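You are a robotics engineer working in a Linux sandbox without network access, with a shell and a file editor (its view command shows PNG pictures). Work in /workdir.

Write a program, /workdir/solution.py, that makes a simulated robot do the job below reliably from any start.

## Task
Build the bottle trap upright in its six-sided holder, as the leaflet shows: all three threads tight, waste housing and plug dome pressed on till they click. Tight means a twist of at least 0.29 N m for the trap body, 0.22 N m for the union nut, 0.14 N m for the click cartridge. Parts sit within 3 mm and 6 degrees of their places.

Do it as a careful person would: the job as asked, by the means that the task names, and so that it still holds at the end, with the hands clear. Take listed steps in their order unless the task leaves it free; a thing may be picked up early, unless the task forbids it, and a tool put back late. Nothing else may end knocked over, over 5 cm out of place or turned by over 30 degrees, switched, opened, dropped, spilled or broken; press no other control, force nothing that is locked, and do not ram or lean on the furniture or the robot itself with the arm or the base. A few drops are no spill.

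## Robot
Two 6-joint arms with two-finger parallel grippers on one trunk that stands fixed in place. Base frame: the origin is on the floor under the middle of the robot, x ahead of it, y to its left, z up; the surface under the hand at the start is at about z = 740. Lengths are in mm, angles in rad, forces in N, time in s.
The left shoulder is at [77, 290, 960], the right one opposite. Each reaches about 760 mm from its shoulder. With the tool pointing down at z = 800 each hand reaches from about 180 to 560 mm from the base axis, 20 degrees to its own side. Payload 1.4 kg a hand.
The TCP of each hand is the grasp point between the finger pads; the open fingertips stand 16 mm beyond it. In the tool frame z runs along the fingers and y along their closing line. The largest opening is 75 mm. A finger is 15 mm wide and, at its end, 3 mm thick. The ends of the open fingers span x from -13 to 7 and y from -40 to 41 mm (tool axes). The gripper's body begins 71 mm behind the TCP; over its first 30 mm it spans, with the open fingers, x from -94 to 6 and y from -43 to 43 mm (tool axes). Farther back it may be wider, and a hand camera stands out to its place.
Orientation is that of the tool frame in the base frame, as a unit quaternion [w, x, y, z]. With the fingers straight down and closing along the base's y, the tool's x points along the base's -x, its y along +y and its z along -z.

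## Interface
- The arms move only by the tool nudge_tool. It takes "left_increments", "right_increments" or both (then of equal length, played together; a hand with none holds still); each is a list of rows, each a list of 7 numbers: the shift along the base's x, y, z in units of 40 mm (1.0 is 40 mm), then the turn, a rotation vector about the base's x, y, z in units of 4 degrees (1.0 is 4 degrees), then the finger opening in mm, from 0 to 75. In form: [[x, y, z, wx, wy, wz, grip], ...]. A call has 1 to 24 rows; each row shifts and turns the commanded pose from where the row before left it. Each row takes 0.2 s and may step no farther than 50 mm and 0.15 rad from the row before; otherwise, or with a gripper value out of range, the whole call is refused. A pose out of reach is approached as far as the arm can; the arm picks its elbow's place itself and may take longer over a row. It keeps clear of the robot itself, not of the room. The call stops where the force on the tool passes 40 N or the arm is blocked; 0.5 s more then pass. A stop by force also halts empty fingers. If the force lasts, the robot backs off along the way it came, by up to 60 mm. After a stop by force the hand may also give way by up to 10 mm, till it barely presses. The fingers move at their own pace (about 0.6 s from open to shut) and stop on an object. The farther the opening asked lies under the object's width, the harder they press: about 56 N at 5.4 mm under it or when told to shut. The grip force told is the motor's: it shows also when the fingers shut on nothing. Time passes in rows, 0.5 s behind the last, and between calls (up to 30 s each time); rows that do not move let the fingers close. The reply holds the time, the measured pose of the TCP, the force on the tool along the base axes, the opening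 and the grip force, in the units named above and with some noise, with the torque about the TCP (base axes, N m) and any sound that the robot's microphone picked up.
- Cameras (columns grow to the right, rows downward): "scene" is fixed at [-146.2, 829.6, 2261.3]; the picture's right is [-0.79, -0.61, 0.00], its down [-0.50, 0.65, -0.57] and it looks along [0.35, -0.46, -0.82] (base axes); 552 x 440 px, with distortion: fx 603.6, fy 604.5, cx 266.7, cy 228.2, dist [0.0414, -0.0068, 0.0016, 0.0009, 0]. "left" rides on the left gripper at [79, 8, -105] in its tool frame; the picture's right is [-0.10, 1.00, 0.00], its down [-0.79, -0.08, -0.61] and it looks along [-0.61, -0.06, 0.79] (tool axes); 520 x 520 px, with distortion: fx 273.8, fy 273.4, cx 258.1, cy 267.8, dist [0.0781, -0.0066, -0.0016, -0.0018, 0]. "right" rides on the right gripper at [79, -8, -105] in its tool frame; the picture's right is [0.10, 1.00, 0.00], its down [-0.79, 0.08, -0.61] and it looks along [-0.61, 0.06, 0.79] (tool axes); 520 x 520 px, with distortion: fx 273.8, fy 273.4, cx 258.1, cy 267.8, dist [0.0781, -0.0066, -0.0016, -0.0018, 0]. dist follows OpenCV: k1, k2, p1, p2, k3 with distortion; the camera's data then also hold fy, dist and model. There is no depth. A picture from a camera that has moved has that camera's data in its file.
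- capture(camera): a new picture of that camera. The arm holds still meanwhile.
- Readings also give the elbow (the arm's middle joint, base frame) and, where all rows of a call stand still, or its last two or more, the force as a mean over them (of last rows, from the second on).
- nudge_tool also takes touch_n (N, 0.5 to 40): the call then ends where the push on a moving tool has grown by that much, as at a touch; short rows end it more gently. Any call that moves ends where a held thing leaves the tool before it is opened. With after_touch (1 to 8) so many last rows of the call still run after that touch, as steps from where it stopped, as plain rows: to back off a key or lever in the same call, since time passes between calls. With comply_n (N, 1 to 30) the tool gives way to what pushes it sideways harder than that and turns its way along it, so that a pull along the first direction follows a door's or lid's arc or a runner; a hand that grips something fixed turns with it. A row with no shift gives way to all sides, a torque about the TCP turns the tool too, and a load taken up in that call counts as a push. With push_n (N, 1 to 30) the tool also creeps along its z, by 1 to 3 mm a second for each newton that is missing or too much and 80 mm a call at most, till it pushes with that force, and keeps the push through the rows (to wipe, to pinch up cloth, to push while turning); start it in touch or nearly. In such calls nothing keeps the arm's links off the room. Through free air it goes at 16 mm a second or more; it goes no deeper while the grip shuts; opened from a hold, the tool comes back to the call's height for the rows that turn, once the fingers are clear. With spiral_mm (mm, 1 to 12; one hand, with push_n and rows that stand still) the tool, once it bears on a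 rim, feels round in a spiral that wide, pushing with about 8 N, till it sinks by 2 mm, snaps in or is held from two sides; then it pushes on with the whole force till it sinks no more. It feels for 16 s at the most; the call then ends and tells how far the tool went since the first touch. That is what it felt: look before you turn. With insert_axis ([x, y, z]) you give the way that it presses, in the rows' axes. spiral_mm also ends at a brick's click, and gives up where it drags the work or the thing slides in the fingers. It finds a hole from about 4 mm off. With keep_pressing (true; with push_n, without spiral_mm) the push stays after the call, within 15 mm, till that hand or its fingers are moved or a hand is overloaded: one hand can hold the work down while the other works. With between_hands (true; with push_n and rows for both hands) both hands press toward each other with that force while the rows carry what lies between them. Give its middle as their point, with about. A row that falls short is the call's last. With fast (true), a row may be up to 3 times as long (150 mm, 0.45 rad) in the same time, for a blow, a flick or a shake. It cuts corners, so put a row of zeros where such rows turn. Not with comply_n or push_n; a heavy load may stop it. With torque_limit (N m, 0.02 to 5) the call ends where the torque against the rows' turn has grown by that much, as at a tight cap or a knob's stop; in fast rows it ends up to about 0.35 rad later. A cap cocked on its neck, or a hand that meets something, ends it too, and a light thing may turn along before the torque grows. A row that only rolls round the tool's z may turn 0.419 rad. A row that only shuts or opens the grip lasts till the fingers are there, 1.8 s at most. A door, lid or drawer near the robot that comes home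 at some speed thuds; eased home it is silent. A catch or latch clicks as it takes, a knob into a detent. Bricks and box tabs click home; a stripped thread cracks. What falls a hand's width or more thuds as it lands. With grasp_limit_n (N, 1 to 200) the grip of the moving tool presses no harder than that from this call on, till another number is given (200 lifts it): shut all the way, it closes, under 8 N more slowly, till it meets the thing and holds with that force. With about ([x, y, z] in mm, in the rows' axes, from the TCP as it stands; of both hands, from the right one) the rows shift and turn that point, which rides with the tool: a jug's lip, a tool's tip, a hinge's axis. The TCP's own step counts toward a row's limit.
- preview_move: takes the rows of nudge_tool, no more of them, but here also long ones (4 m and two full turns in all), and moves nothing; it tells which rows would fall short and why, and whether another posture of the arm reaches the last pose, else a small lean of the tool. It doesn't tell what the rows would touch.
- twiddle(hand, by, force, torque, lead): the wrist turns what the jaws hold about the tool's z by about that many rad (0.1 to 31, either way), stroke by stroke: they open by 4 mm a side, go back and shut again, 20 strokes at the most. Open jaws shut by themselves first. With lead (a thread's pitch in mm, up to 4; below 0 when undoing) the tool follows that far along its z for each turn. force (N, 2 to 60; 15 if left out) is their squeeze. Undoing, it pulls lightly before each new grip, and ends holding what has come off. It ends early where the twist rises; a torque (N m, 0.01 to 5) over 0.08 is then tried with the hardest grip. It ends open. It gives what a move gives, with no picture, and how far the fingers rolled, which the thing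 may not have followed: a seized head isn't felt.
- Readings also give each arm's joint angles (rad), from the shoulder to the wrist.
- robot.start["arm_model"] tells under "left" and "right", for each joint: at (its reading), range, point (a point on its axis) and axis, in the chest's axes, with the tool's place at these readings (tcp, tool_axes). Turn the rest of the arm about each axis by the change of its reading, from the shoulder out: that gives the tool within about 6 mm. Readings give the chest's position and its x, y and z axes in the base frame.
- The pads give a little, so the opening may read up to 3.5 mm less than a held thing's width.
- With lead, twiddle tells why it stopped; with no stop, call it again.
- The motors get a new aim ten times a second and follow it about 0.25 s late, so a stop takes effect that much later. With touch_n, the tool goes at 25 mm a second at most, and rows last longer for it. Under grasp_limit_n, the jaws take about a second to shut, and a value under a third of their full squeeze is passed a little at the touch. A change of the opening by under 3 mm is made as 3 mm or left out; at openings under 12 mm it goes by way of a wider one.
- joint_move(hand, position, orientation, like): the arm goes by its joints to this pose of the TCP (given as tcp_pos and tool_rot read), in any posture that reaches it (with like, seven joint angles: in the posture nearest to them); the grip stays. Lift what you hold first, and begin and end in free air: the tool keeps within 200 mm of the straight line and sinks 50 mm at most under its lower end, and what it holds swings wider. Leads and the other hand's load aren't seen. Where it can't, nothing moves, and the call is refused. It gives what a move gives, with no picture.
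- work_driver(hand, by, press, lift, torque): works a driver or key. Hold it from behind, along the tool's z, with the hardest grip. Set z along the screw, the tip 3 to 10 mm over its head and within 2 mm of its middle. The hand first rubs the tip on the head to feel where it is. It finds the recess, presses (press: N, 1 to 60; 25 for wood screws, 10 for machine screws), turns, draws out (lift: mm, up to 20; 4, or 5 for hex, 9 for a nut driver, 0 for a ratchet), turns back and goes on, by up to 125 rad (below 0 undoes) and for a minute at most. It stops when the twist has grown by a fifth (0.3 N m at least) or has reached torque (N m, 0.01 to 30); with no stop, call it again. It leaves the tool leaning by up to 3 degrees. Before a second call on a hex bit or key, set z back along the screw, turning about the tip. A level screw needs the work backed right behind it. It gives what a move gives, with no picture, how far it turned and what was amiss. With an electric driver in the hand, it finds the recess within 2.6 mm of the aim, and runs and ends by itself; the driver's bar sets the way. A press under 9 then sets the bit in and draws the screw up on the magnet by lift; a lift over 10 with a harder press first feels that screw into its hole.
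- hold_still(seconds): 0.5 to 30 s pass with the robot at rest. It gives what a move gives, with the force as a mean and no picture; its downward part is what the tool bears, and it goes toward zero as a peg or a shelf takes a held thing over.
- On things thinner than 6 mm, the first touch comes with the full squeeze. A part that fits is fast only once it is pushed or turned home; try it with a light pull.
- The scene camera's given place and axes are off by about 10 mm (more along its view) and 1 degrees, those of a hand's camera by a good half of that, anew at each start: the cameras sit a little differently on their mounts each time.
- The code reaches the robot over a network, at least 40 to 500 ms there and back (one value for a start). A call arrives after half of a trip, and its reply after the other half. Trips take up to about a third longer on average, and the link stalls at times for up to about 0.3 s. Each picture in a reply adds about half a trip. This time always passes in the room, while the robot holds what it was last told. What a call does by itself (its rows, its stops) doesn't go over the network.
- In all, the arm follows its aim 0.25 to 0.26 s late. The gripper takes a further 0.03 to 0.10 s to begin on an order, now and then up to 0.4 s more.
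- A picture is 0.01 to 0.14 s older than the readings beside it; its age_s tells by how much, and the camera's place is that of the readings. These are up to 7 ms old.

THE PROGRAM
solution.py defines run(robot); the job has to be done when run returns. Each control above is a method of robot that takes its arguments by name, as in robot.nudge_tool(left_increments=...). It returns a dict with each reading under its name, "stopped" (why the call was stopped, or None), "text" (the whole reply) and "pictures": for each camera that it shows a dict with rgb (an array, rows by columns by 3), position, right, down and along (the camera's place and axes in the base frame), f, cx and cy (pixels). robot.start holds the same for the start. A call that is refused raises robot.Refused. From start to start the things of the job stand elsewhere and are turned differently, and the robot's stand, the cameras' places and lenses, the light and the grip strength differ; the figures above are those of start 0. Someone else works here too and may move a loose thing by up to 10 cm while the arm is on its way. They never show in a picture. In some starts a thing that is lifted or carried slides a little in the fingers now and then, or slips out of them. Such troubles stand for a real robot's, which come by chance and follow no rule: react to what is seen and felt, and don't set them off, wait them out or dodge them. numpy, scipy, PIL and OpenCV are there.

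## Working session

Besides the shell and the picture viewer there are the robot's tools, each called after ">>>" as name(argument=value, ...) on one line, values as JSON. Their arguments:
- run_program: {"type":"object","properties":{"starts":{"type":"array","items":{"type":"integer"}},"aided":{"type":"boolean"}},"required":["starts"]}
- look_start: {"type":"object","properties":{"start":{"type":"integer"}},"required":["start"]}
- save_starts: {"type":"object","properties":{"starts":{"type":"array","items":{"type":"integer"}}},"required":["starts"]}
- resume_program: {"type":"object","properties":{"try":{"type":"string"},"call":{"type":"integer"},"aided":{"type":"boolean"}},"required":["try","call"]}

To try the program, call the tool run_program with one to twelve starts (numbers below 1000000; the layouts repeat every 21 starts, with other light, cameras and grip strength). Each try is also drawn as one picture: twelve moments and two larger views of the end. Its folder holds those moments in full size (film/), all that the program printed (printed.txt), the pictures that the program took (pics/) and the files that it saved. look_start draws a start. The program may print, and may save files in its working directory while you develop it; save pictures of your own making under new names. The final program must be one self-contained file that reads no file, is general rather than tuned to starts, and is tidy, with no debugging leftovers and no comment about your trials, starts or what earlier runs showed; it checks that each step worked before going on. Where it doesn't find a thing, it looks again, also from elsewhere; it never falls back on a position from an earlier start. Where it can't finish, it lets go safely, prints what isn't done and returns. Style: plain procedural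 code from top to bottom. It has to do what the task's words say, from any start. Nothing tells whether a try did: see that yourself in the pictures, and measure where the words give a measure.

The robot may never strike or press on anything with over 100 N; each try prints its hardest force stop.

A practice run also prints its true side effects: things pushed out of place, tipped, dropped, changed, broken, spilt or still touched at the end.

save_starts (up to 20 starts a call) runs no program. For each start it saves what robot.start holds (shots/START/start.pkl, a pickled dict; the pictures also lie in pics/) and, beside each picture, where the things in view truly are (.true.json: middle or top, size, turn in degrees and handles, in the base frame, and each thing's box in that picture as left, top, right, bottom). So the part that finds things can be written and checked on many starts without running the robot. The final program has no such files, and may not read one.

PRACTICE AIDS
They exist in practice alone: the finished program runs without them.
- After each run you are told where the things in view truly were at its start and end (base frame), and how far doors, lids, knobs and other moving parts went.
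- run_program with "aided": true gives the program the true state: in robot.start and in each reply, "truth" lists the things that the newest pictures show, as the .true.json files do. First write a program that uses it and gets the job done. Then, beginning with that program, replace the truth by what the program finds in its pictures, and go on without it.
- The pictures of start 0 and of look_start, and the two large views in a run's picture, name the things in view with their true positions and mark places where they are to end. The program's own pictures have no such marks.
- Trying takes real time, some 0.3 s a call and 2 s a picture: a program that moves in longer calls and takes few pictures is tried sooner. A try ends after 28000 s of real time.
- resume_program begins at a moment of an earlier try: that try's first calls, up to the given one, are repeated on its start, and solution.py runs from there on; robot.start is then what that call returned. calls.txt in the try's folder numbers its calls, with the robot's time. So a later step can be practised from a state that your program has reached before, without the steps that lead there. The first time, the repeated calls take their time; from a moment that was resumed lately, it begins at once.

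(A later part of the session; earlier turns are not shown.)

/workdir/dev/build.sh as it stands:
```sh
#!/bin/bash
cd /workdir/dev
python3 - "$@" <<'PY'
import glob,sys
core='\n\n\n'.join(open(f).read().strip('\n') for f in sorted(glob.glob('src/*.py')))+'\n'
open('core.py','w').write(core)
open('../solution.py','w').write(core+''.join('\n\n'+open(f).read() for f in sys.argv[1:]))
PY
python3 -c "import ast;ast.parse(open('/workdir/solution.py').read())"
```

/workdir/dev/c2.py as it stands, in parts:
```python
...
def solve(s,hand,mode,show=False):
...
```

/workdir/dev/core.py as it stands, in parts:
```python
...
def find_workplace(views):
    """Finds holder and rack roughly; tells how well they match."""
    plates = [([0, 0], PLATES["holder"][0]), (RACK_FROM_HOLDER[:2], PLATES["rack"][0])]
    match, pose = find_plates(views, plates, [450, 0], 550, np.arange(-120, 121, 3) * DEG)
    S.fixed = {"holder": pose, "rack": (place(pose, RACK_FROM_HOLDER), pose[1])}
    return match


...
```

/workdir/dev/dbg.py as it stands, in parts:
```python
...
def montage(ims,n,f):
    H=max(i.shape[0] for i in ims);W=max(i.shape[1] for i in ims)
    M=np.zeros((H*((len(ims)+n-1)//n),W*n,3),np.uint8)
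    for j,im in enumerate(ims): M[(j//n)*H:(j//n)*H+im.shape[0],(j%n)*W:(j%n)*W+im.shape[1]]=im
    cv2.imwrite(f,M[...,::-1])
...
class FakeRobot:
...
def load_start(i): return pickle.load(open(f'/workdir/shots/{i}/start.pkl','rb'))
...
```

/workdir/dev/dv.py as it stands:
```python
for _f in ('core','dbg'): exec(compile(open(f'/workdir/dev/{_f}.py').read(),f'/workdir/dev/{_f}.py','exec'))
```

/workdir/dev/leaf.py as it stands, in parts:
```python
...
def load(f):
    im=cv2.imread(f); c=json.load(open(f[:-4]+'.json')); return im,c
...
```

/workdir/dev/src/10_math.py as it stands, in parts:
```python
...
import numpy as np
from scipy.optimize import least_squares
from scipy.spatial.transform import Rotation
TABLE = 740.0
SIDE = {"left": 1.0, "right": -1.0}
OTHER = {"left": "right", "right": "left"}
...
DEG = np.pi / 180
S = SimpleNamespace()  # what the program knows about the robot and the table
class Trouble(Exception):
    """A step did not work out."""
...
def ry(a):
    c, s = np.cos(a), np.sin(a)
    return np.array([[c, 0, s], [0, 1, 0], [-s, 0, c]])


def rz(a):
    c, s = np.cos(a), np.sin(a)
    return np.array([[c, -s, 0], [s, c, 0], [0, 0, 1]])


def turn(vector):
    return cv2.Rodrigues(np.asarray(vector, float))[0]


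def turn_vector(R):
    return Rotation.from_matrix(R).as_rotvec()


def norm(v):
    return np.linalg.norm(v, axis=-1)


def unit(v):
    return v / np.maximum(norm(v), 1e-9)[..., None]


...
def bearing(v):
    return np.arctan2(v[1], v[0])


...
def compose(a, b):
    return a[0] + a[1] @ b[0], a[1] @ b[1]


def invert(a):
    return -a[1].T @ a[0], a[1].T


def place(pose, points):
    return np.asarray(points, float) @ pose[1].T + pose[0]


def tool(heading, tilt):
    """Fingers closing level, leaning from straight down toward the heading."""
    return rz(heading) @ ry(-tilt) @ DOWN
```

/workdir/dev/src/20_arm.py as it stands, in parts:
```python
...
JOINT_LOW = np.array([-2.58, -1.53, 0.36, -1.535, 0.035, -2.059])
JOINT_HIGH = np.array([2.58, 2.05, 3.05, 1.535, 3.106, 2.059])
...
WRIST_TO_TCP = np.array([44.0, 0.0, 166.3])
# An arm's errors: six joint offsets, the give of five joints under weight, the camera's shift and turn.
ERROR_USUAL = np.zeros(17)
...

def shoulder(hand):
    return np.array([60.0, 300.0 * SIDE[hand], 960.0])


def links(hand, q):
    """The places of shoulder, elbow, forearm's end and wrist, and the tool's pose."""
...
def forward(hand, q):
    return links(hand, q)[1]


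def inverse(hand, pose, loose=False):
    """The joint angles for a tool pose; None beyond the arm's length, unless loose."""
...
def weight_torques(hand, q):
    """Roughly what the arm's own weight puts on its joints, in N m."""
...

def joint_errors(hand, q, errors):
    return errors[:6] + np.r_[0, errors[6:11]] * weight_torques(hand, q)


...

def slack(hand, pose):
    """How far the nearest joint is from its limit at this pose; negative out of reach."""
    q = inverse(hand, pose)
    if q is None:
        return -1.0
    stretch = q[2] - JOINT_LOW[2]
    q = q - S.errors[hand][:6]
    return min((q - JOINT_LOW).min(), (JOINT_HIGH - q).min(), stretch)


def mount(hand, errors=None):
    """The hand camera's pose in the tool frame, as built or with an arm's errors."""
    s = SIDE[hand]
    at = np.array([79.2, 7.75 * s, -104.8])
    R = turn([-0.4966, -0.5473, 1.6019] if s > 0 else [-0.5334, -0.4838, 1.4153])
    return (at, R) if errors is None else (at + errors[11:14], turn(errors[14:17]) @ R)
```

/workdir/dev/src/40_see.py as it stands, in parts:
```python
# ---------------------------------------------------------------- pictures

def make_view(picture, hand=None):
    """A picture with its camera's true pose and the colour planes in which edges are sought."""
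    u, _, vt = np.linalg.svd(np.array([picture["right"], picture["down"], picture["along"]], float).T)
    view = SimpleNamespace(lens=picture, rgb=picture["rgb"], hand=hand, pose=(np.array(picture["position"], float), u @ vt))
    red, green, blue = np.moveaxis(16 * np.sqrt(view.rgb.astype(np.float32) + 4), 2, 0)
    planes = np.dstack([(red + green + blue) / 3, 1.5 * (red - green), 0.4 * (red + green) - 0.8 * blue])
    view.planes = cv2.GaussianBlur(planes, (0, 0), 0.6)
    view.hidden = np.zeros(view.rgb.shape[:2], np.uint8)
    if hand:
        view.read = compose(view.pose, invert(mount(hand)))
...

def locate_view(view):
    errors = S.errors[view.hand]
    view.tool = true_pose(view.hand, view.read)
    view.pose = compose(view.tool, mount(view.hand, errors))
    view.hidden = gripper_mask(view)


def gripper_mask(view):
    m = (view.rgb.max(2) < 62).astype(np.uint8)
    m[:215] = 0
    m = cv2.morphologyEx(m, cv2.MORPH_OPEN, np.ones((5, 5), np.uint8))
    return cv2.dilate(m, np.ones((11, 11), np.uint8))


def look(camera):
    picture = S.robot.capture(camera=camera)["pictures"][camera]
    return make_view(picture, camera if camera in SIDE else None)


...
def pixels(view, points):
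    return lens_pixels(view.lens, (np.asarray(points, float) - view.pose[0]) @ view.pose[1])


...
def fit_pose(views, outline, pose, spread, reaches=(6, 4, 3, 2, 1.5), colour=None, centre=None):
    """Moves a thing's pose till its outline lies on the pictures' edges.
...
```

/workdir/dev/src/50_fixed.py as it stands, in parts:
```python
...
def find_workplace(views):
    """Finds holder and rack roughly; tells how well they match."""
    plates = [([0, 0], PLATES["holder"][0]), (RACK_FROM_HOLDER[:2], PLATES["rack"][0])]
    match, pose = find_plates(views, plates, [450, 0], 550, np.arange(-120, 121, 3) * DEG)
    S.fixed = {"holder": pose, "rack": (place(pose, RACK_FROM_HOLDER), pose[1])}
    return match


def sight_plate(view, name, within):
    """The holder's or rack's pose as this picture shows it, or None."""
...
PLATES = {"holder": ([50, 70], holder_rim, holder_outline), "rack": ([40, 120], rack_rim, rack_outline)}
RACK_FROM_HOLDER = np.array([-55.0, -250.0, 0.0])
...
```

View /workdir/dev/a.png

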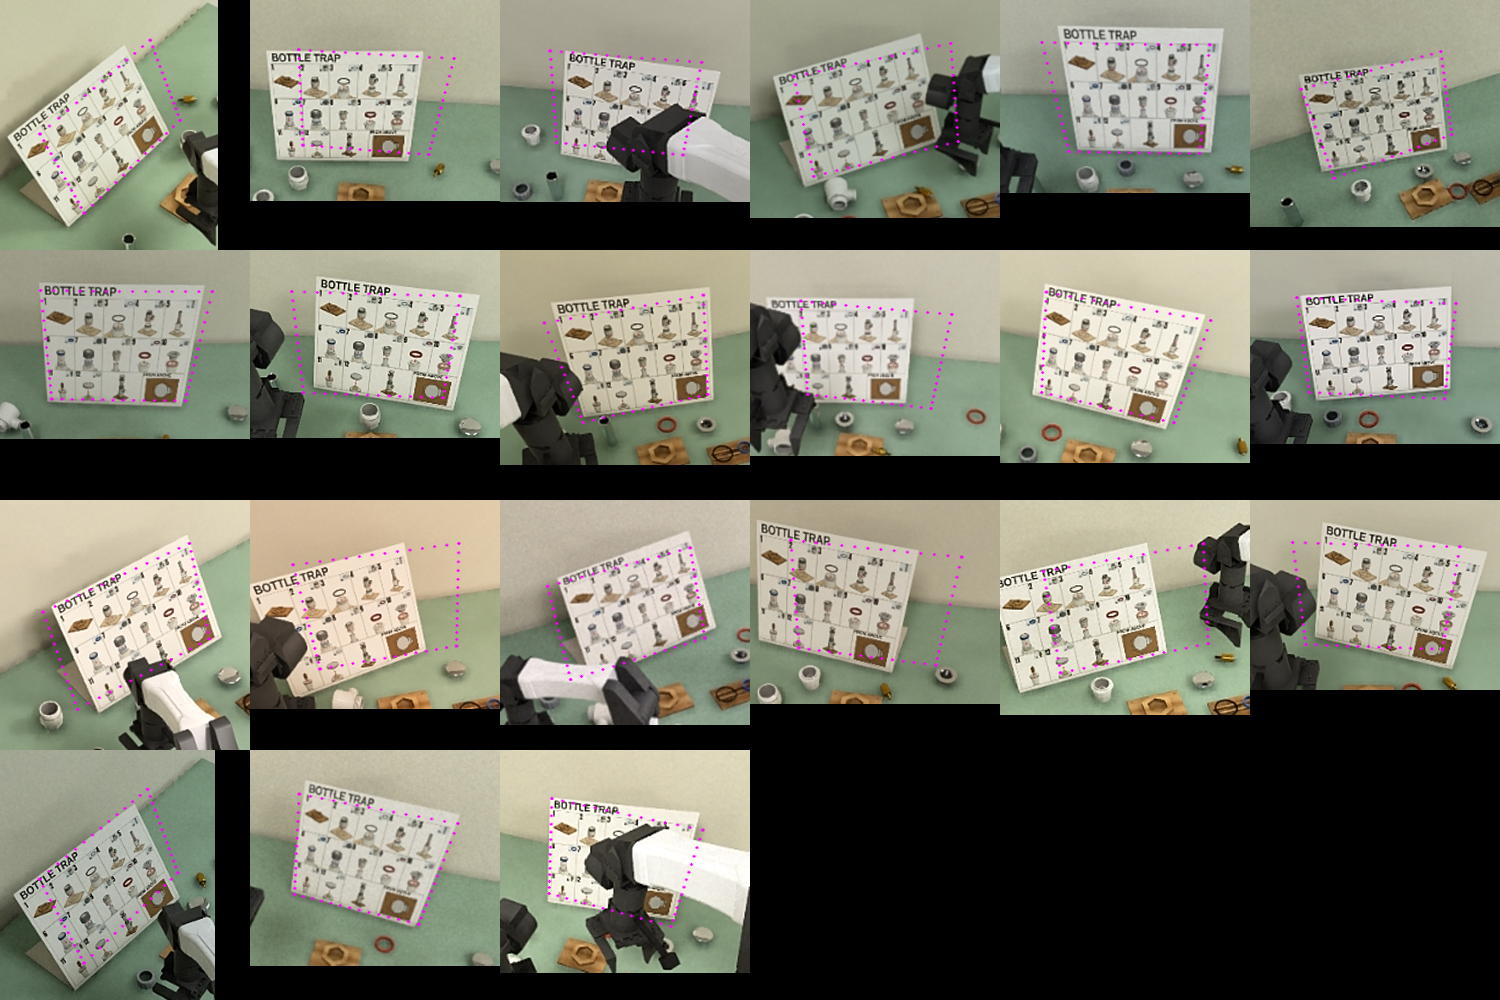

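```bash
cd /workdir/dev; export OMP_NUM_THREADS=1
python3 - <<'E'
import re
p='src/20_arm.py'; s=open(p).read()
a=s.index("# An arm's errors"); b=s.index("def shoulder")
s=s[:a]+'''# An arm's errors: joint offsets, give under weight, play of the wrist joints, the camera's mount, the arm's foot.
OFFSETS, GIVE, PLAY, MOUNT, FOOT = slice(0, 6), slice(6, 11), slice(11, 14), slice(14, 20), slice(20, 25)
ERROR_USUAL = np.r_[[0] * 6, 0, 0.1, 0.3, 0.3, 0.3, 0.1, 0.1, 0.3, [0] * 11] * DEG
ERROR_SPREAD = np.r_[np.array([2, 2, 2, 3, 3, 3, 0.1, 0.1, 0.3, 0.5, 0.5, 0.07, 0.07, 0.2]) * DEG,
                     5.5, 3.5, 5.5, [0.35 * DEG] * 3, 2, 2, 2, 0.5 * DEG, 0.5 * DEG]


'''+s[b:]
a=s.index("def joint_errors"); b=s.index("def slack")
s=s[:a]+'''def joint_errors(torques, errors):
    play = np.r_[0, 0, 0, errors[PLAY]] * np.tanh(torques / 0.05)
    return errors[OFFSETS] + np.r_[0, errors[GIVE]] * torques + play


def foot_error(hand, errors):
    R = turn([*errors[FOOT][3:], 0])
    return errors[FOOT][:3] + shoulder(hand) - R @ shoulder(hand), R


def real_pose(hand, q, errors, torques=None):
    """Where the tool really is when the motors read these angles."""
    torques = weight_torques(hand, q) if torques is None else torques
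    return compose(foot_error(hand, errors), forward(hand, q + joint_errors(torques, errors)))


def true_pose(hand, read):
    return real_pose(hand, inverse(hand, read, loose=True), S.errors[hand])


def motor_joints(hand, pose):
    """The motor angles that really put the tool at this pose."""
    errors = S.errors[hand]
    real = inverse(hand, compose(invert(foot_error(hand, errors)), pose), loose=True)
    q = real - errors[OFFSETS]
    for _ in range(2):
        q = real - joint_errors(weight_torques(hand, q), errors)
    return q


'''+s[b:]
s=s.replace("q = q - S.errors[hand][:6]\n    return min","q = q - S.errors[hand][OFFSETS]\n    return min")
s=s.replace("(at + errors[11:14], turn(errors[14:17]) @ R)","(at + errors[MOUNT][:3], turn(errors[MOUNT][3:]) @ R)")
open(p,'w').write(s)

p='src/40_see.py'; s=open(p).read()
a=s.index("def locate_view"); b=s.index("def look(")
s=s[:a]+'''def locate_view(view):
    view.tool = true_pose(view.hand, view.read)
    view.pose = compose(view.tool, mount(view.hand, S.errors[view.hand]))
    view.hidden = np.zeros_like(view.hidden)
    for piece in GRIPPER_PIECES:
        for side in (1, -1):
            hide(view, place(view.tool, (piece + [0, view.gap / 2, 0]) * [1, side, 1]))
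    view.hidden = cv2.dilate(view.hidden, np.ones((5, 5), np.uint8))


def hide(view, corners):
    """Marks the part of the picture that a convex thing covers."""
    between = (corners[:, None] + corners[None]).reshape(-1, 3) / 2
    uv = np.clip(pixels(view, between), -3000, 3000)
    cv2.fillConvexPoly(view.hidden, cv2.convexHull(np.round(uv).astype(np.int32)), 1)


'''+s[b:]
s=s.replace('''# ---------------------------------------------------------------- pictures

''','''# ---------------------------------------------------------------- pictures

# A shut finger in the tool frame: its outline as the hand's camera sees it, and convex pieces that cover it.
FINGER = np.array([[-43.1, 1.8, -28.8], [-18.4, 0.23, -0.3], [-4.4, 0.05, 14.8], [5.7, 0.23, 15.4],
                   [6.8, 2.47, 14.9], [6.8, 7.4, -12.3], [6.95, 22.5, -48.8]])
GRIPPER_PIECES = [np.vstack([FINGER[1:6], [[6.8, 0.6, -12.3], [-29, 0.9, -12.3]]]),
                  np.vstack([FINGER[[0, 5, 6]], [[6.8, 0.6, -12.3], [-29, 0.9, -12.3], [7, 25, -75], [7, 2, -75], [-75, 2, -60]]]),
                  np.array([[7, 25, -60], [7, -40, -60], [40, 25, -110], [40, -40, -110], [-80, 25, -60], [-80, -40, -60]])]


''')
open(p,'w').write(s)
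E
cat > src/30_move.py <<'E'
# ---------------------------------------------------------------- keeping clear of things

# Balls (x, y, z, radius) that cover a shut finger and the rest of the hand, in the tool frame.
FINGER_BALLS = np.array([[4.5, 1.5, 13.5, 2], [-3, 1.5, 13.5, 2], [4, 2.3, 6, 2.6], [-10, 2, 6, 2.4], [4, 2.8, -3, 3], [-18, 2.8, -3, 3],
                         [3, 4, -12, 4], [-11, 4, -12, 4], [-25, 4, -12, 4], [1, 7, -26, 7], [-17, 7, -26, 7], [-36, 7, -26, 7],
                         [-2, 11, -42, 10], [-26, 11, -42, 10], [-50, 11, -42, 10],
                         [-5, 13, -60, 13], [-36, 13, -60, 13], [-64, 13, -60, 13], [-84, 13, -70, 13]])
HAND_BALLS = np.array([[x, y, -82, 16] for x in (-9, -44, -80) for y in (-30, 0, 30)]
                      + [[-44, 0, -115, 36], [-44, 0, -160, 38], [-44, 0, -200, 40], [-90, 0, -190, 38]]
                      + [[10, 0, -122, 10], [35, 0, -120, 10], [60, 0, -117, 10]])


def arm_balls(hand, pose, gap):
    """Balls that cover the forearm, the hand, its camera and what it holds."""
    joints = links(hand, inverse(hand, pose, loose=True))[0]
    forearm = [[*(joints[1] + u * (joints[2] - joints[1])), 40] for u in (0, 0.25, 0.5, 0.75, 1)]
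    lens, axes = mount(hand, S.errors[hand])
    balls = [(FINGER_BALLS + [0, gap / 2, 0, 0]) * [1, side, 1, 1] for side in (1, -1)]
    balls += [HAND_BALLS, [[*(lens - 11 * axes[:, 2]), 19]], S.load[hand]]
    balls = np.vstack(balls)
    return np.vstack([np.c_[place(pose, balls[:, :3]), balls[:, 3]], forearm])


def from_block(points, pose, half, rounded):
    """The distance of points from a box or an upright cylinder."""
    out = np.abs((points - pose[0]) @ pose[1])
    if rounded:
        out[..., 0], out[..., 1] = np.hypot(out[..., 0], out[..., 1]), 0
    out -= half
    return norm(np.maximum(out, 0)) + np.minimum(out.max(-1), 0)


def clearance(hand, poses, gap=None, but=()):
    """How near the arm comes to anything but the named things, over a list of poses."""
    balls = np.vstack([arm_balls(hand, pose, S.grip[hand] if gap is None else gap) for pose in poses])
    points, radii = balls[:, :3], balls[:, 3]
    nearest = np.full(len(balls), np.inf) if "table" in but else points[:, 2] - TABLE
    for name, block in obstacles():
        if name not in but:
            nearest = np.minimum(nearest, from_block(points, *block))
    if "arm" not in but:
        other = arm_balls(OTHER[hand], aim(OTHER[hand]), S.grip[OTHER[hand]])
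        nearest = np.minimum(nearest, (cdist(points, other[:, :3]) - other[:, 3]).min(1) - 15)
    return (nearest - radii).min()


# ---------------------------------------------------------------- moving

def read_pose(reply, hand):
    w, x, y, z = reply[hand + "_tool_rot"]
    return np.array(reply[hand + "_tcp_pos"], float), Rotation.from_quat([x, y, z, w]).as_matrix()


def note(reply):
    S.reply = reply
    for hand in SIDE:
        S.read[hand] = read_pose(reply, hand)
        S.gap[hand] = reply[hand + "_finger_gap"]
    return reply


def here(hand):
    return true_pose(hand, S.read[hand])


def aim(hand):
    return true_pose(hand, S.command[hand])


def send(hand, path, **options):
    """Plays a path of motor poses with the grip that is set; gives the last reply."""
    for first in range(0, len(path), 24):
        rows = []
        for pose in path[first:first + 24]:
            before = S.command[hand]
            rows.append([*((pose[0] - before[0]) / 40), *(turn_vector(pose[1] @ before[1].T) / (4 * DEG)), S.grip[hand]])
            S.command[hand] = pose
        reply = note(S.robot.nudge_tool(**{hand + "_increments": np.array(rows).tolist()}, **options))
        if reply["stopped"] or "out of reach" in reply["text"]:
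            S.command[hand] = S.read[hand]
            break
    return reply


def joint_steps(hand, start, goal, step=35.0):
    """Motor angles along the way from one posture to another, a row apart."""
    probe = [forward(hand, start + (goal - start) * u) for u in np.linspace(0, 1, 7)]
    length = 6 * max(max(norm(b[0] - a[0]) / step, norm(turn_vector(b[1] @ a[1].T)) / 0.125)
                     for a, b in zip(probe, probe[1:]))
    return np.linspace(start, goal, int(length) + 2)[1:]


def line_steps(start, goal, step):
    """Poses along the straight way from one pose to another."""
    shift, turning = goal[0] - start[0], turn_vector(goal[1] @ start[1].T)
    rows = int(max(norm(shift) / step, norm(turning) / 0.1)) + 1
    return [(start[0] + shift * k / rows, turn(turning * k / rows) @ start[1]) for k in range(1, rows + 1)]


def follow(hand, poses, **options):
    return send(hand, [forward(hand, motor_joints(hand, pose)) for pose in poses], **options)


def go_straight(hand, pose, step=15.0, **options):
    return follow(hand, line_steps(aim(hand), pose, step), **options)


def shift_by(hand, shift, step=15.0, **options):
    at, R = aim(hand)
    return go_straight(hand, (at + shift, R), step, **options)


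def set_grip(hand, opening, **options):
    S.grip[hand] = float(np.clip(opening, 0, 75))
    return send(hand, [S.command[hand]], **options)


def find_way(hand, start, goal):
    """Postures that lead from one to another clear of everything, or None."""
    def room(*postures):
        return clearance(hand, [real_pose(hand, q, S.errors[hand]) for q in postures])

    def free(a, b):
        steps = joint_steps(hand, a, b, 25)
        margins = [min(25, end + 0.3 * norm(forward(hand, q)[0] - at)) for q in steps
                   for end, at in [min(ends, key=lambda e: norm(forward(hand, q)[0] - e[1]))]]
        return all(room(q) > margin - 2 for q, margin in zip(steps, margins))

    ends = [(room(q), forward(hand, q)[0]) for q in (start, goal)]
    if free(start, goal):
        return [goal]
    random = np.random.default_rng(0)
    for spread in (0.25, 0.5, 0.8):
        stops = [np.clip(start + u * (goal - start) + spread * (random.normal(size=6) * 0.6 + [0, -0.8, 0, 0, 0, 0]),
                         JOINT_LOW + 0.1, JOINT_HIGH - 0.1) for u in np.linspace(0, 1, 30)]
        stops = sorted((q for q in stops if room(q) > 30), key=lambda q: norm(q - start) + norm(q - goal))
        first, last = [], []
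        for stop in stops:
            first += [stop] * free(start, stop)
            last += [stop] * free(stop, goal)
            if first and last and first[-1] is last[-1]:
                return [stop, goal]
        for a, b in sorted(((a, b) for a in first for b in last), key=lambda ab: norm(ab[0] - ab[1]))[:12]:
            if free(a, b):
                return [a, b, goal]
    return None


def travel(hand, pose):
    """Takes the hand to a pose by a way that is clear."""
    q = inverse(hand, S.command[hand], loose=True)
    way = find_way(hand, q, motor_joints(hand, pose))
    if way is None:
        raise Trouble(f"no clear way for the {hand} hand")
    path = []
    for stop in way:
        path += [forward(hand, step) for step in joint_steps(hand, q, stop)]
        q = stop
    reply = send(hand, path)
    if reply["stopped"] or norm(here(hand)[0] - pose[0]) > 20:
        raise Trouble(f"the {hand} hand was stopped on its way")


def park(hand):
    travel(hand, (np.array([215, 470 * SIDE[hand], 1010.0]), tool(0.8 * SIDE[hand], 0.3)))
E
sed -i 's/^from scipy.optimize import least_squares/from scipy.spatial.distance import cdist/' src/10_math.py
cat > src/55_world.py <<'E'
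# ---------------------------------------------------------------- what stands on the table

def obstacles():
    """Blocks (pose, half size, rounded or not) that cover everything the arms could hit, by name."""
    yield "robot", ((np.array([0, 0, 885.0]), np.eye(3)), [145, 420, 20], False)
    for name, middle, half in FIXED_BLOCKS:
        if name in S.fixed:
            yield name, ((place(S.fixed[name], middle), S.fixed[name][1]), half, False)
    if "leaflet" in S.fixed:
        yield "leaflet", (compose(S.fixed["leaflet"], ([57, 0, 130], ry(LEAFLET_LEAN))), [10, 215, 145], False)
    for name, pose in S.places.items():
        for radius, low, high in BLOCKS[name]:
            yield name, ((place(pose, [0, 0, (low + high) / 2]), pose[1]), [radius, radius, (high - low) / 2], True)


FIXED_BLOCKS = [("holder", [0, 0, 3], [50, 70, 3.5]), ("holder", [0, 0, 10], [41, 36, 9]), ("rack", [0, 0, 3], [40, 120, 3.5]),
                ("rack", [0, 17.5, 10], [12, 93, 4]), ("rack", [0, -102, 14], [13, 13, 13])]
LEAFLET_LEAN = 0.35
BLOCKS = {"cup": [(28, 0, 58)], "seal": [(30, 0, 4)], "body": [(47, 0, 72)], "tube": [(16, 0, 100)], "washer": [(20.5, 0, 8)],
          "nut": [(26, 0, 24)], "housing": [(29, 0, 49)], "gasket": [(29, 0, 8)], "strainer": [(30, 0, 22)],
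          "cartridge": [(11, 0, 58)], "dome": [(29, 0, 22)]}
E
cat > src/60_cal.py <<'E'
# ---------------------------------------------------------------- learning the arms' errors

# The holder's place and turn, the rack's against it, and how each seems to lean in pictures.
WORLD_SPREAD = np.r_[40, 40, 4 * DEG, 2, 2, 0.3 * DEG, [0.7 * DEG] * 4]


def begin(robot):
    S.robot, S.read, S.gap, S.fixed, S.places, S.sightings, S.mounts = robot, {}, {}, {}, {}, [], {}
    note(robot.start)
    S.command = dict(S.read)
    S.grip = {hand: 75.0 for hand in SIDE}
    S.load = {hand: np.zeros((0, 4)) for hand in SIDE}
    S.errors = {hand: ERROR_USUAL.copy() for hand in SIDE}
    S.world = np.zeros(len(WORLD_SPREAD))


def measure_mount(views):
    """Finds how a hand's camera sits on its mount from the fingers' outline in its pictures."""
    hand = views[0].hand
    lens, points, tangents = mount(hand), [], []
    for side in (1, -1):
        corners = (FINGER + [0, views[0].gap / 2, 0]) * [1, side, 1] - lens[0]
        for a, b, count in zip(corners, corners[1:], (8, 8, 4, 2, 10, 12)):
            points += [a + (b - a) * (k + 0.5) / count for k in range(count)]
            tangents += [side * unit(a - b)] * count
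    bare = [SimpleNamespace(lens=v.lens, planes=v.planes, hidden=0 * v.hidden, pose=(np.zeros(3), lens[1])) for v in views]
    fit = fit_pose(bare, lambda eye: (np.array(points), np.array(tangents)), (np.zeros(3), np.eye(3)), [12] * 3 + [DEG] * 3,
                   (30, 22, 15, 10, 7, 5, 3, 2, 1.5), np.array([1.0, 0, 0]))
    if fit.support > 0.7:
        error = -np.r_[fit.pose[0], turn_vector(fit.pose[1])]
        S.mounts[hand] = error, whitener(fit.information / len(views), 0.1, 0.03 * DEG)
        if not S.sightings:
            S.errors[hand][MOUNT] = error


def whitener(information, shift_floor, turn_floor):
    """The matrix that scales a pose's misses by how well a fit has told them."""
    spread = 2 * np.linalg.inv(information + np.diag([1e-3] * 3 + [1] * 3)) + np.diag([shift_floor ** 2] * 3 + [turn_floor ** 2] * 3)
    return np.linalg.cholesky(np.linalg.inv(spread)).T


def plate_poses(world):
    holder = S.first_guess[0] + [*world[:2], 0], rz(world[2]) @ S.first_guess[1]
    return {"holder": holder, "rack": compose(holder, (RACK_FROM_HOLDER + [*world[3:5], 0], rz(world[5])))}


def sighting_misses(hand, values):
    """How far the plates, as a hand has seen them, lie from where these errors and this world would put them."""
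    errors, world = values[:len(ERROR_USUAL)], values[len(ERROR_USUAL):]
    plates, lens = plate_poses(world), mount(hand, errors)
    leans = {"holder": turn([*world[6:8], 0]), "rack": turn([*world[8:10], 0])}
    misses = [S.mounts[hand][1] @ (errors[MOUNT] - S.mounts[hand][0])] if hand in S.mounts else [np.zeros(6)]
    for seen in S.sightings:
        if seen.hand == hand:
            at, R = plates[seen.name]
            lens_pose = compose(real_pose(hand, seen.q, errors, seen.torques), lens)
            at, R = compose(seen.lens_pose, compose(invert(lens_pose), (at, leans[seen.name] @ R)))
            misses.append(seen.scale @ np.r_[at - seen.pose[0], cv2.Rodrigues(R @ seen.pose[1].T)[0][:, 0]])
    return np.concatenate(misses)


def update_errors():
    """One robust least-squares step for both arms' errors and the plates' places."""
    count = len(ERROR_USUAL)
    spread = np.r_[ERROR_SPREAD, ERROR_SPREAD, WORLD_SPREAD]
    usual = np.r_[ERROR_USUAL, ERROR_USUAL, 0 * WORLD_SPREAD]
    values = np.r_[S.errors["left"], S.errors["right"], S.world]
    misses, slopes = [], []
    for k, hand in enumerate(SIDE):
        own = np.r_[k * count:(k + 1) * count, 2 * count:len(values)]
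        misses.append(sighting_misses(hand, values[own]))
        slopes.append(np.zeros((len(misses[-1]), len(values))))
        for column, nudge in zip(own, 1e-3 * np.diag(spread[own])):
            slopes[-1][:, column] = (sighting_misses(hand, values[own] + nudge) - misses[-1]) / 1e-3
    misses, J = np.concatenate(misses), np.vstack(slopes)
    trust = np.ones(len(misses))
    for _ in range(5):
        step = -np.linalg.solve(J.T @ (J * trust[:, None]) + np.eye(len(values)), J.T @ (trust * misses) + (values - usual) / spread)
        trust = np.repeat(1 / (1 + ((misses + J @ step).reshape(-1, 6) ** 2).sum(1) / 25), 6)
    values = values + step * spread
    S.errors = {"left": values[:count], "right": values[count:2 * count]}
    S.world = values[2 * count:]
    S.fixed.update(plate_poses(S.world))


def learn_from(view):
    """Adds what a hand's picture shows of holder and rack to what is known of the arm."""
    known = sum(seen.hand == view.hand for seen in S.sightings)
    q = inverse(view.hand, view.read, loose=True)
    count = len(S.sightings)
    for name in PLATES:
        fit = sight_plate(view, name, 90 if known < 2 else 40 if known < 8 else 10)
        if fit:
            S.sightings.append(SimpleNamespace(hand=view.hand, name=name, q=q, torques=weight_torques(view.hand, q), lens_pose=view.pose,
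                                               pose=fit.pose, scale=whitener(fit.information, 0.3, 0.3 * DEG)))
    if len(S.sightings) > count:
        update_errors()
        locate_view(view)


def viewpoint(hand, target, R, distance, spot=(0.0, -0.4)):
    """The tool's pose from which the target shows at a spot of the picture's free half."""
    lens, axes = mount(hand, S.errors[hand])
    return target - distance * R @ axes @ unit(np.array([*spot, 1])) - R @ lens, R


def calibrate(hand, count=12):
    """Looks at holder and rack from many postures; gives the pictures."""
    random, postures, views = np.random.default_rng(1), [], []
    for k in range(count):
        choices = []
        for _ in range(600):
            target = S.fixed["holder" if random.random() < 0.8 else "rack"][0]
            R = tool(bearing(target - shoulder(hand)) + random.uniform(-1.3, 1.3), random.uniform(-0.4, 1.0)) @ rz(random.normal() * 0.3)
            pose = viewpoint(hand, target, R, random.uniform(210, 420), (random.uniform(-0.3, 0.3), random.uniform(-0.55, -0.35)))
            if slack(hand, pose) > 0.1 and pose[0][2] > TABLE + (200 if k < 2 else 160) and clearance(hand, [pose]) > 45:
                q = inverse(hand, pose)
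                choices.append((min([norm(q - seen) for seen in postures], default=-norm(q - inverse(hand, aim(hand), True))), q, pose))
            if len(choices) > 25:
                break
        choices.sort(key=lambda choice: choice[0])
        if choices:
            _, q, pose = choices[len(choices) // 3 if 0 < k < 3 else -1]
            postures.append(q)
            travel(hand, pose)
            views.append(look(hand))
            if k < 2:
                measure_mount(views)
                locate_view(views[-1])
            learn_from(views[-1])
    measure_mount(views)
    update_errors()
    return views
E
python3 - <<'E'
p='/workdir/dev/src/50_fixed.py'; s=open(p).read()
s=s.replace('''    S.fixed = {"holder": pose, "rack": (place(pose, RACK_FROM_HOLDER), pose[1])}
''','''    S.first_guess = pose
    S.fixed = {"holder": pose, "rack": (place(pose, RACK_FROM_HOLDER), pose[1]), "leaflet": (place(pose, [175, 0, 0]), pose[1])}
''')
open(p,'w').write(s)
E
./build.sh; cat > c4.py <<'E'
exec(open('dv.py').read())
import time
for s in (4,3,8,1):
    st=load_start(s); begin(FakeRobot(st)); fx,log=pickle.load(open(f'../runs/006_start{s}/log.pkl','rb'))
    S.first_guess=fx['holder']; S.fixed=dict(fx); t=time.time()
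    for h in SIDE:
        L=[l for l in log if l['tag']=='cal' and l['hand']==h]; S.gap[h]=75; V=[]
        for k,l in enumerate(L[::2][:12]):
            v=make_view(l['pic'],h); V.append(v)
            if k<2: measure_mount(V); locate_view(v)
            learn_from(v)
        measure_mount(V); update_errors()
        D=[]
        for l in L[1::2]:
            v=make_view(l['pic'],h); f=sight_plate(v,'holder',10)
            if f: D.append(np.r_[f.pose[0]-S.fixed['holder'][0],turn_vector(f.pose[1]@S.fixed['holder'][1].T)/DEG])
        e=S.errors[h]; print(s,h,len(S.sightings),len(D),'rms',np.sqrt(np.mean(np.square(D),0)),'H',S.fixed['holder'][0],'off',e[:6]/DEG,'mnt',e[MOUNT][:3],'foot',e[FOOT][:3],e[FOOT][3:]/DEG,S.world[3:5],'%.1fs'%(time.time()-t))
im=v.rgb.copy(); im[v.hidden>0,0]=200; montage([im],1,'a.png')
E
python3 c4.py
```

```text
4 left 21 14 rms [0.57 0.84 0.38 0.18 0.14 0.14] H [518.56 108.96 740.  ] off [ 0.07  0.63 -0.5   1.13  3.55  1.68] mnt [-2.05 -0.94  5.7 ] foot [0.03 0.02 0.58] [-0.13 -0.34] [-0.42  0.19] 1.4s
4 right 40 14 rms [1.46 1.37 0.87 0.28 0.29 0.32] H [514.02  98.19 740.  ] off [0.04 0.03 0.45 0.85 1.06 1.81] mnt [ 7.67 -4.88 -2.55] foot [0.18 0.24 2.1 ] [-0.17 -0.85] [-0.35 -0.3 ] 3.3s
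3 left 18 15 rms [1.87 2.52 1.83 0.31 0.45 0.4 ] H [ 504.89 -220.51  740.  ] off [-0.17 -0.35  0.04  2.39  3.02  0.94] mnt [ 3.53  2.15 -9.05] foot [0.01 0.03 0.2 ] [ 0.07 -0.37] [-0.85 -0.95] 1.3s
3 right 36 14 rms [1.01 0.73 0.67 0.36 0.38 0.1 ] H [ 509.73 -217.54  740.  ] off [ 2.01 -0.37 -1.15 -0.53  2.07 -2.17] mnt [4.77 2.07 2.62] foot [-0.27  1.83  1.05] [-0.19  0.19] [-0.14 -0.38] 3.1s
8 left 21 14 rms [1.16 1.6  1.19 0.16 0.3  0.23] H [ 511.16 -100.42  740.  ] off [-0.08  1.05 -0.85  2.74  0.65 -0.36] mnt [-8.4  -6.8   2.06] foot [0.01 0.   0.12] [ 0.4 -0.4] [-0.45  0.31] 1.3s
8 right 37 13 rms [0.66 1.15 0.39 0.38 0.57 0.21] H [514.09 -95.31 740.  ] off [-0.37 -0.17 -1.04  1.04 -2.18  4.09] mnt [-6.21  5.    6.16] foot [-0.04 -1.51 -0.18] [-0.35 -0.19] [-0.2  -0.26] 3.1s
1 left 21 15 rms [0.79 1.04 1.48 0.3  0.25 0.13] H [518.73  -3.04 740.  ] off [-0.05  0.15  0.21 -0.33 -0.89 -1.3 ] mnt [-1.14  1.08  6.89] foot [ 0.04 -0.02  1.26] [ 0.32 -0.52] [-0.29  0.21] 1.3s
1 right 41 13 rms [0.78 1.43 0.73 0.52 0.15 0.27] H [521.4   -2.74 740.  ] off [-0.01  0.35 -0.26 -0.89 -0.05 -6.97] mnt [  7.89   2.34 -10.25] foot [-0.06  3.11  1.94] [-0.4  -0.59] [ 0.09 -0.04] 3.3s
```

View /workdir/dev/a.png

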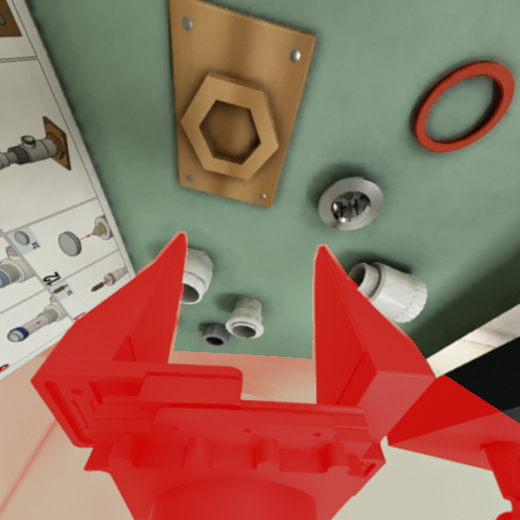

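```bash
cd /workdir/dev; cat > xcommon.py <<'E'
import pickle, time
SHORT={'trap cup':'cup','cup seal':'seal','trap body':'body','dip tube':'tube','cone washer':'washer','union nut':'nut','waste housing':'housing','basin gasket':'gasket','waste strainer':'strainer','click cartridge':'cartridge','plug dome':'dome'}
TRUTH={}
class Spy:
    def __init__(s,r): s.r=r; s.start=r.start; s.take(r.start)
    def take(s,reply):
        for t in reply.get('truth') or []:
            if t['name'] in SHORT: TRUTH[SHORT[t['name']]]=t
        return reply
    def __getattr__(s,n): return lambda **k: s.take(getattr(s.r,n)(**k))
def truth_places():
    for n,t in TRUTH.items():
        S.places[n]=(np.array([*t['centre'][:2],max(t['foot_top_z'][0],740) if n!='cartridge' else 715.]),np.eye(3))
def save_state(f='state.pkl',**more):
    pickle.dump(({k:v for k,v in vars(S).items() if k not in('robot',)},TRUTH,more),open(f,'wb'))
E
cat > e3.py <<'E'
def run(robot):
    begin(Spy(robot)); log=[]; truth_places()
    BLOCKS['cartridge']=[(33,0,58)]; BLOCKS['body']=[(52,0,62)]
    for h in SIDE: park(h)
    print(find_workplace([look('scene')])); truth_places()
    for h in SIDE:
        t=time.process_time(); calibrate(h); park(h); truth_places(); print(h,len(S.sightings),S.errors[h][:6]/DEG,S.fixed['holder'][0],time.process_time()-t)
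    rng=np.random.default_rng(0); last=None
    for n,t in sorted(TRUTH.items(),key=lambda kv:kv[1]['centre'][1]):
        c=np.array(t['centre'],float); h='left' if c[1]>0 else 'right'
        if last and last!=h: park(last)
        last=h; C=[]
        for _ in range(1500):
            R=tool(bearing(c-shoulder(h))+rng.uniform(-2,2),rng.uniform(-0.5,1.0))@rz(rng.normal()*0.2)
            d=rng.uniform(110,220); pose=viewpoint(h,c,R,d,(rng.uniform(-.1,.1),rng.uniform(-.6,-.4)))
            if slack(h,pose)>0.05 and clearance(h,[pose])>22: C.append((unit(compose(pose,mount(h))[0]-c),d,pose))
        seen=[]
        for k in range(7 if n in('body','cartridge','cup') else 4):
            if not C: break
            u,d,pose=max(C,key=lambda e:min([norm(e[0]-s) for s in seen],default=1-e[0][2])-e[1]/150)
            seen.append(u)
            try: travel(h,pose)
            except Trouble as e: print(n,e); continue
            v=look(h); log.append(dict(name=n,hand=h,pic=v.lens,pose=v.pose,gap=v.gap))
    park(last); save_state(log=log)
E
./build.sh xcommon.py e3.py
```

```text
(no output)
```

>>> run_program(starts=[4,8], aided=true)

```text
start 4: the program ran to its end; ended at 427 s after 173 calls; force stops 0; side effects: none; picture: runs/007_start4/film.png
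truly, at the start (base frame, mm): trap cup middle [582.0, 220.0, 769.0], turned -92.0 degrees; cup seal middle [465.0, -67.0, 756.0], turned -90.0 degrees; dip tube middle [535.0, 350.0, 790.0], turned 80.0 degrees; cone washer middle [461.0, -156.0, 758.0], turned -90.0 degrees; basin gasket middle [565.0, -330.0, 744.0], turned -114.0 degrees; waste strainer middle [386.0, 62.0, 751.0], turned -11.0 degrees; trap body middle [376.0, 333.0, 766.0], turned -132.0 degrees; union nut middle [645.0, 116.0, 752.0], turned 27.0 degrees; waste housing middle [482.0, 447.0, 764.0], turned -172.0 degrees; click cartridge middle [638.0, -213.0, 751.0], turned 82.0 degrees; plug dome middle [599.0, -86.0, 751.0], turned -59.0 degrees
truly, at the end (base frame, mm): trap cup middle [582.0, 220.0, 769.0], turned -92.0 degrees; cup seal middle [465.0, -67.0, 756.0], turned -90.0 degrees; dip tube middle [535.0, 350.0, 790.0], turned 80.0 degrees; cone washer middle [461.0, -156.0, 758.0], turned -90.0 degrees; basin gasket middle [565.0, -330.0, 744.0], turned -114.0 degrees; waste strainer middle [386.0, 62.0, 751.0], turned -11.0 degrees; trap body middle [376.0, 333.0, 766.0], turned -132.0 degrees; union nut middle [609.0, 47.0, 752.0], turned 21.0 degrees; waste housing middle [482.0, 447.0, 764.0], turned -172.0 degrees; click cartridge middle [638.0, -213.0, 751.0], turned 82.0 degrees; plug dome middle [599.0, -86.0, 751.0], turned -59.0 degrees
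0.8853919506072998
left 21 [ 0.04870599  0.16918544 -0.09965533  1.19563537  3.56470374  1.71880497] [516.12762789 109.71387218 740.        ] 1.929363429
right 38 [ 0.24156029  0.40358379 -0.33847888  1.17465426  0.99944006  2.03699766] [512.41346379 100.08701736 740.        ] 2.656293232

start 8: the program ran to its end; ended at 381 s after 175 calls; force stops 0; side effects: none; picture: runs/007_start8/film.png
truly, at the start (base frame, mm): trap cup middle [455.0, 152.0, 769.0], turned 176.0 degrees; cup seal middle [465.0, -267.0, 756.0], turned -90.0 degrees; dip tube middle [610.0, 33.0, 790.0], turned 149.0 degrees; cone washer middle [465.0, -335.0, 758.0], turned -90.0 degrees; basin gasket middle [626.0, -143.0, 744.0], turned 111.0 degrees; waste strainer middle [579.0, -257.0, 751.0], turned 128.0 degrees; trap body middle [329.0, 227.0, 766.0], turned -176.0 degrees; union nut middle [332.0, -91.0, 752.0], turned 150.0 degrees; waste housing middle [646.0, 179.0, 764.0], turned 34.0 degrees; click cartridge middle [341.0, -212.0, 751.0], turned 105.0 degrees; plug dome middle [376.0, -508.0, 751.0], turned 77.0 degrees
truly, at the end (base frame, mm): trap cup middle [455.0, 152.0, 769.0], turned 176.0 degrees; cup seal middle [465.0, -267.0, 756.0], turned -90.0 degrees; dip tube middle [610.0, 33.0, 790.0], turned 149.0 degrees; cone washer middle [465.0, -335.0, 758.0], turned -90.0 degrees; basin gasket middle [626.0, -143.0, 744.0], turned 111.0 degrees; waste strainer middle [579.0, -257.0, 751.0], turned 128.0 degrees; trap body middle [329.0, 227.0, 766.0], turned -176.0 degrees; union nut middle [332.0, -91.0, 752.0], turned 150.0 degrees; waste housing middle [646.0, 179.0, 764.0], turned 34.0 degrees; click cartridge middle [341.0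, -212.0, 751.0], turned 105.0 degrees; plug dome middle [320.0, -522.0, 751.0], turned 71.0 degrees
0.8437900543212891
left 20 [ 0.05614719  2.22062348 -0.882544    2.75103205  0.97814802 -0.33101596] [ 511.55631233 -100.33751175  740.        ] 2.104987816
right 37 [ 0.05077951  0.4175354  -0.27467901  0.30638627 -2.09743861  4.27309599] [514.48238772 -93.91674407 740.        ] 2.593214906
```

```bash
cd /workdir/dev; export OMP_NUM_THREADS=1
cat >> dbg.py <<'E'
def load_state(run):
    d,T,more=pickle.load(open(f'/workdir/runs/{run}/state.pkl','rb')); vars(S).update(d); return T,more
def crop(view,c,r,size=380,gamma=1,upright=True):
    """picture around a 3D point, turned so that up is up"""
    uv=pixels(view,c); k=r*view.lens['f']/((c-view.pose[0])@view.pose[1][:,2])
    d=pixels(view,c+[0,0,1.])-uv; a=np.degrees(np.arctan2(d[0],-d[1])) if upright else 0
    M=cv2.getRotationMatrix2D(tuple(map(float,uv)),a,size/2/k); M[:,2]+=size/2-uv
    im=view.rgb if gamma==1 else (255*(view.rgb/255.)**gamma).astype(np.uint8)
    return cv2.warpAffine(im,M,(size,size),flags=cv2.INTER_CUBIC),M
def crop_draw(view,c,r,Ps,size=380,gamma=1,cols=((255,0,255),(0,255,255),(255,255,0))):
    im,M=crop(view,c,r,size,gamma)
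    for k,P in enumerate(Ps):
        if len(P):
            for u in np.clip(pixels(view,P)@M[:,:2].T+M[:,2],-999,999): cv2.circle(im,tuple(int(x) for x in u*16),12,cols[k%len(cols)],-1,cv2.LINE_AA,4)
    return im
E
cat > p1.py <<'E'
exec(open('dv.py').read())
import sys
ims=[]
for n in sys.argv[1:]:
  for run in ('007_start4','007_start8'):
    T,more=load_state(run)
    for l in [l for l in more['log'] if l['name']==n][:8 if len(sys.argv)<4 else 2]:
        S.gap[l['hand']]=75; v=make_view(l['pic'],l['hand']); c=np.array(T[n]['centre'])+S.fixed['holder'][0]-[520,100 if '4' in run[-1] else -100,740]
        ims.append(crop(v,c,max(T[n]['size'])*0.75)[0])
montage(ims,4,'a.png')
E
python3 p1.py body
```

```text
(no output)
```

View /workdir/dev/a.png

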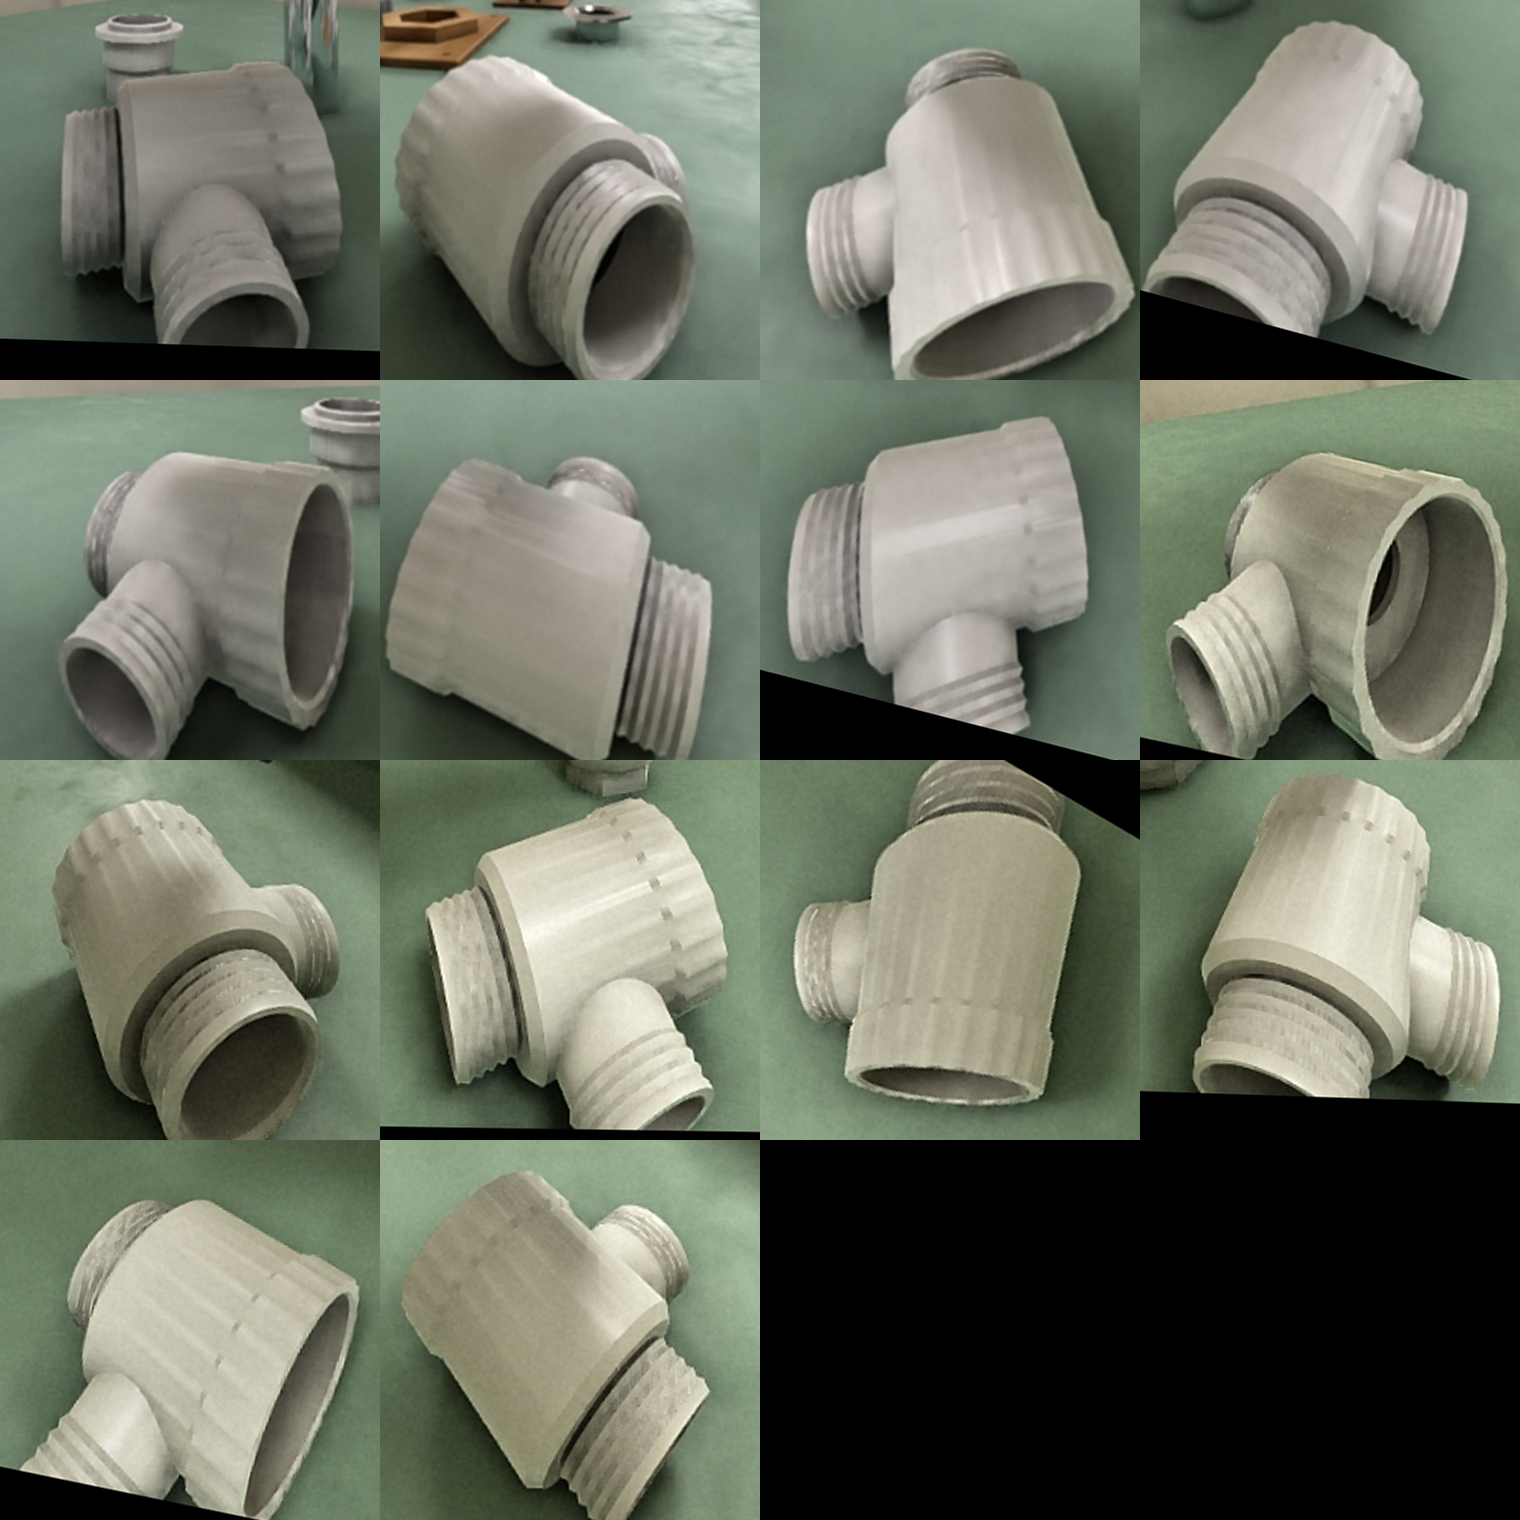

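```bash
cd /workdir/dev; export OMP_NUM_THREADS=1; python3 p1.py cup; cp a.png b.png; python3 p1.py cartridge
```

```text
(no output)
```

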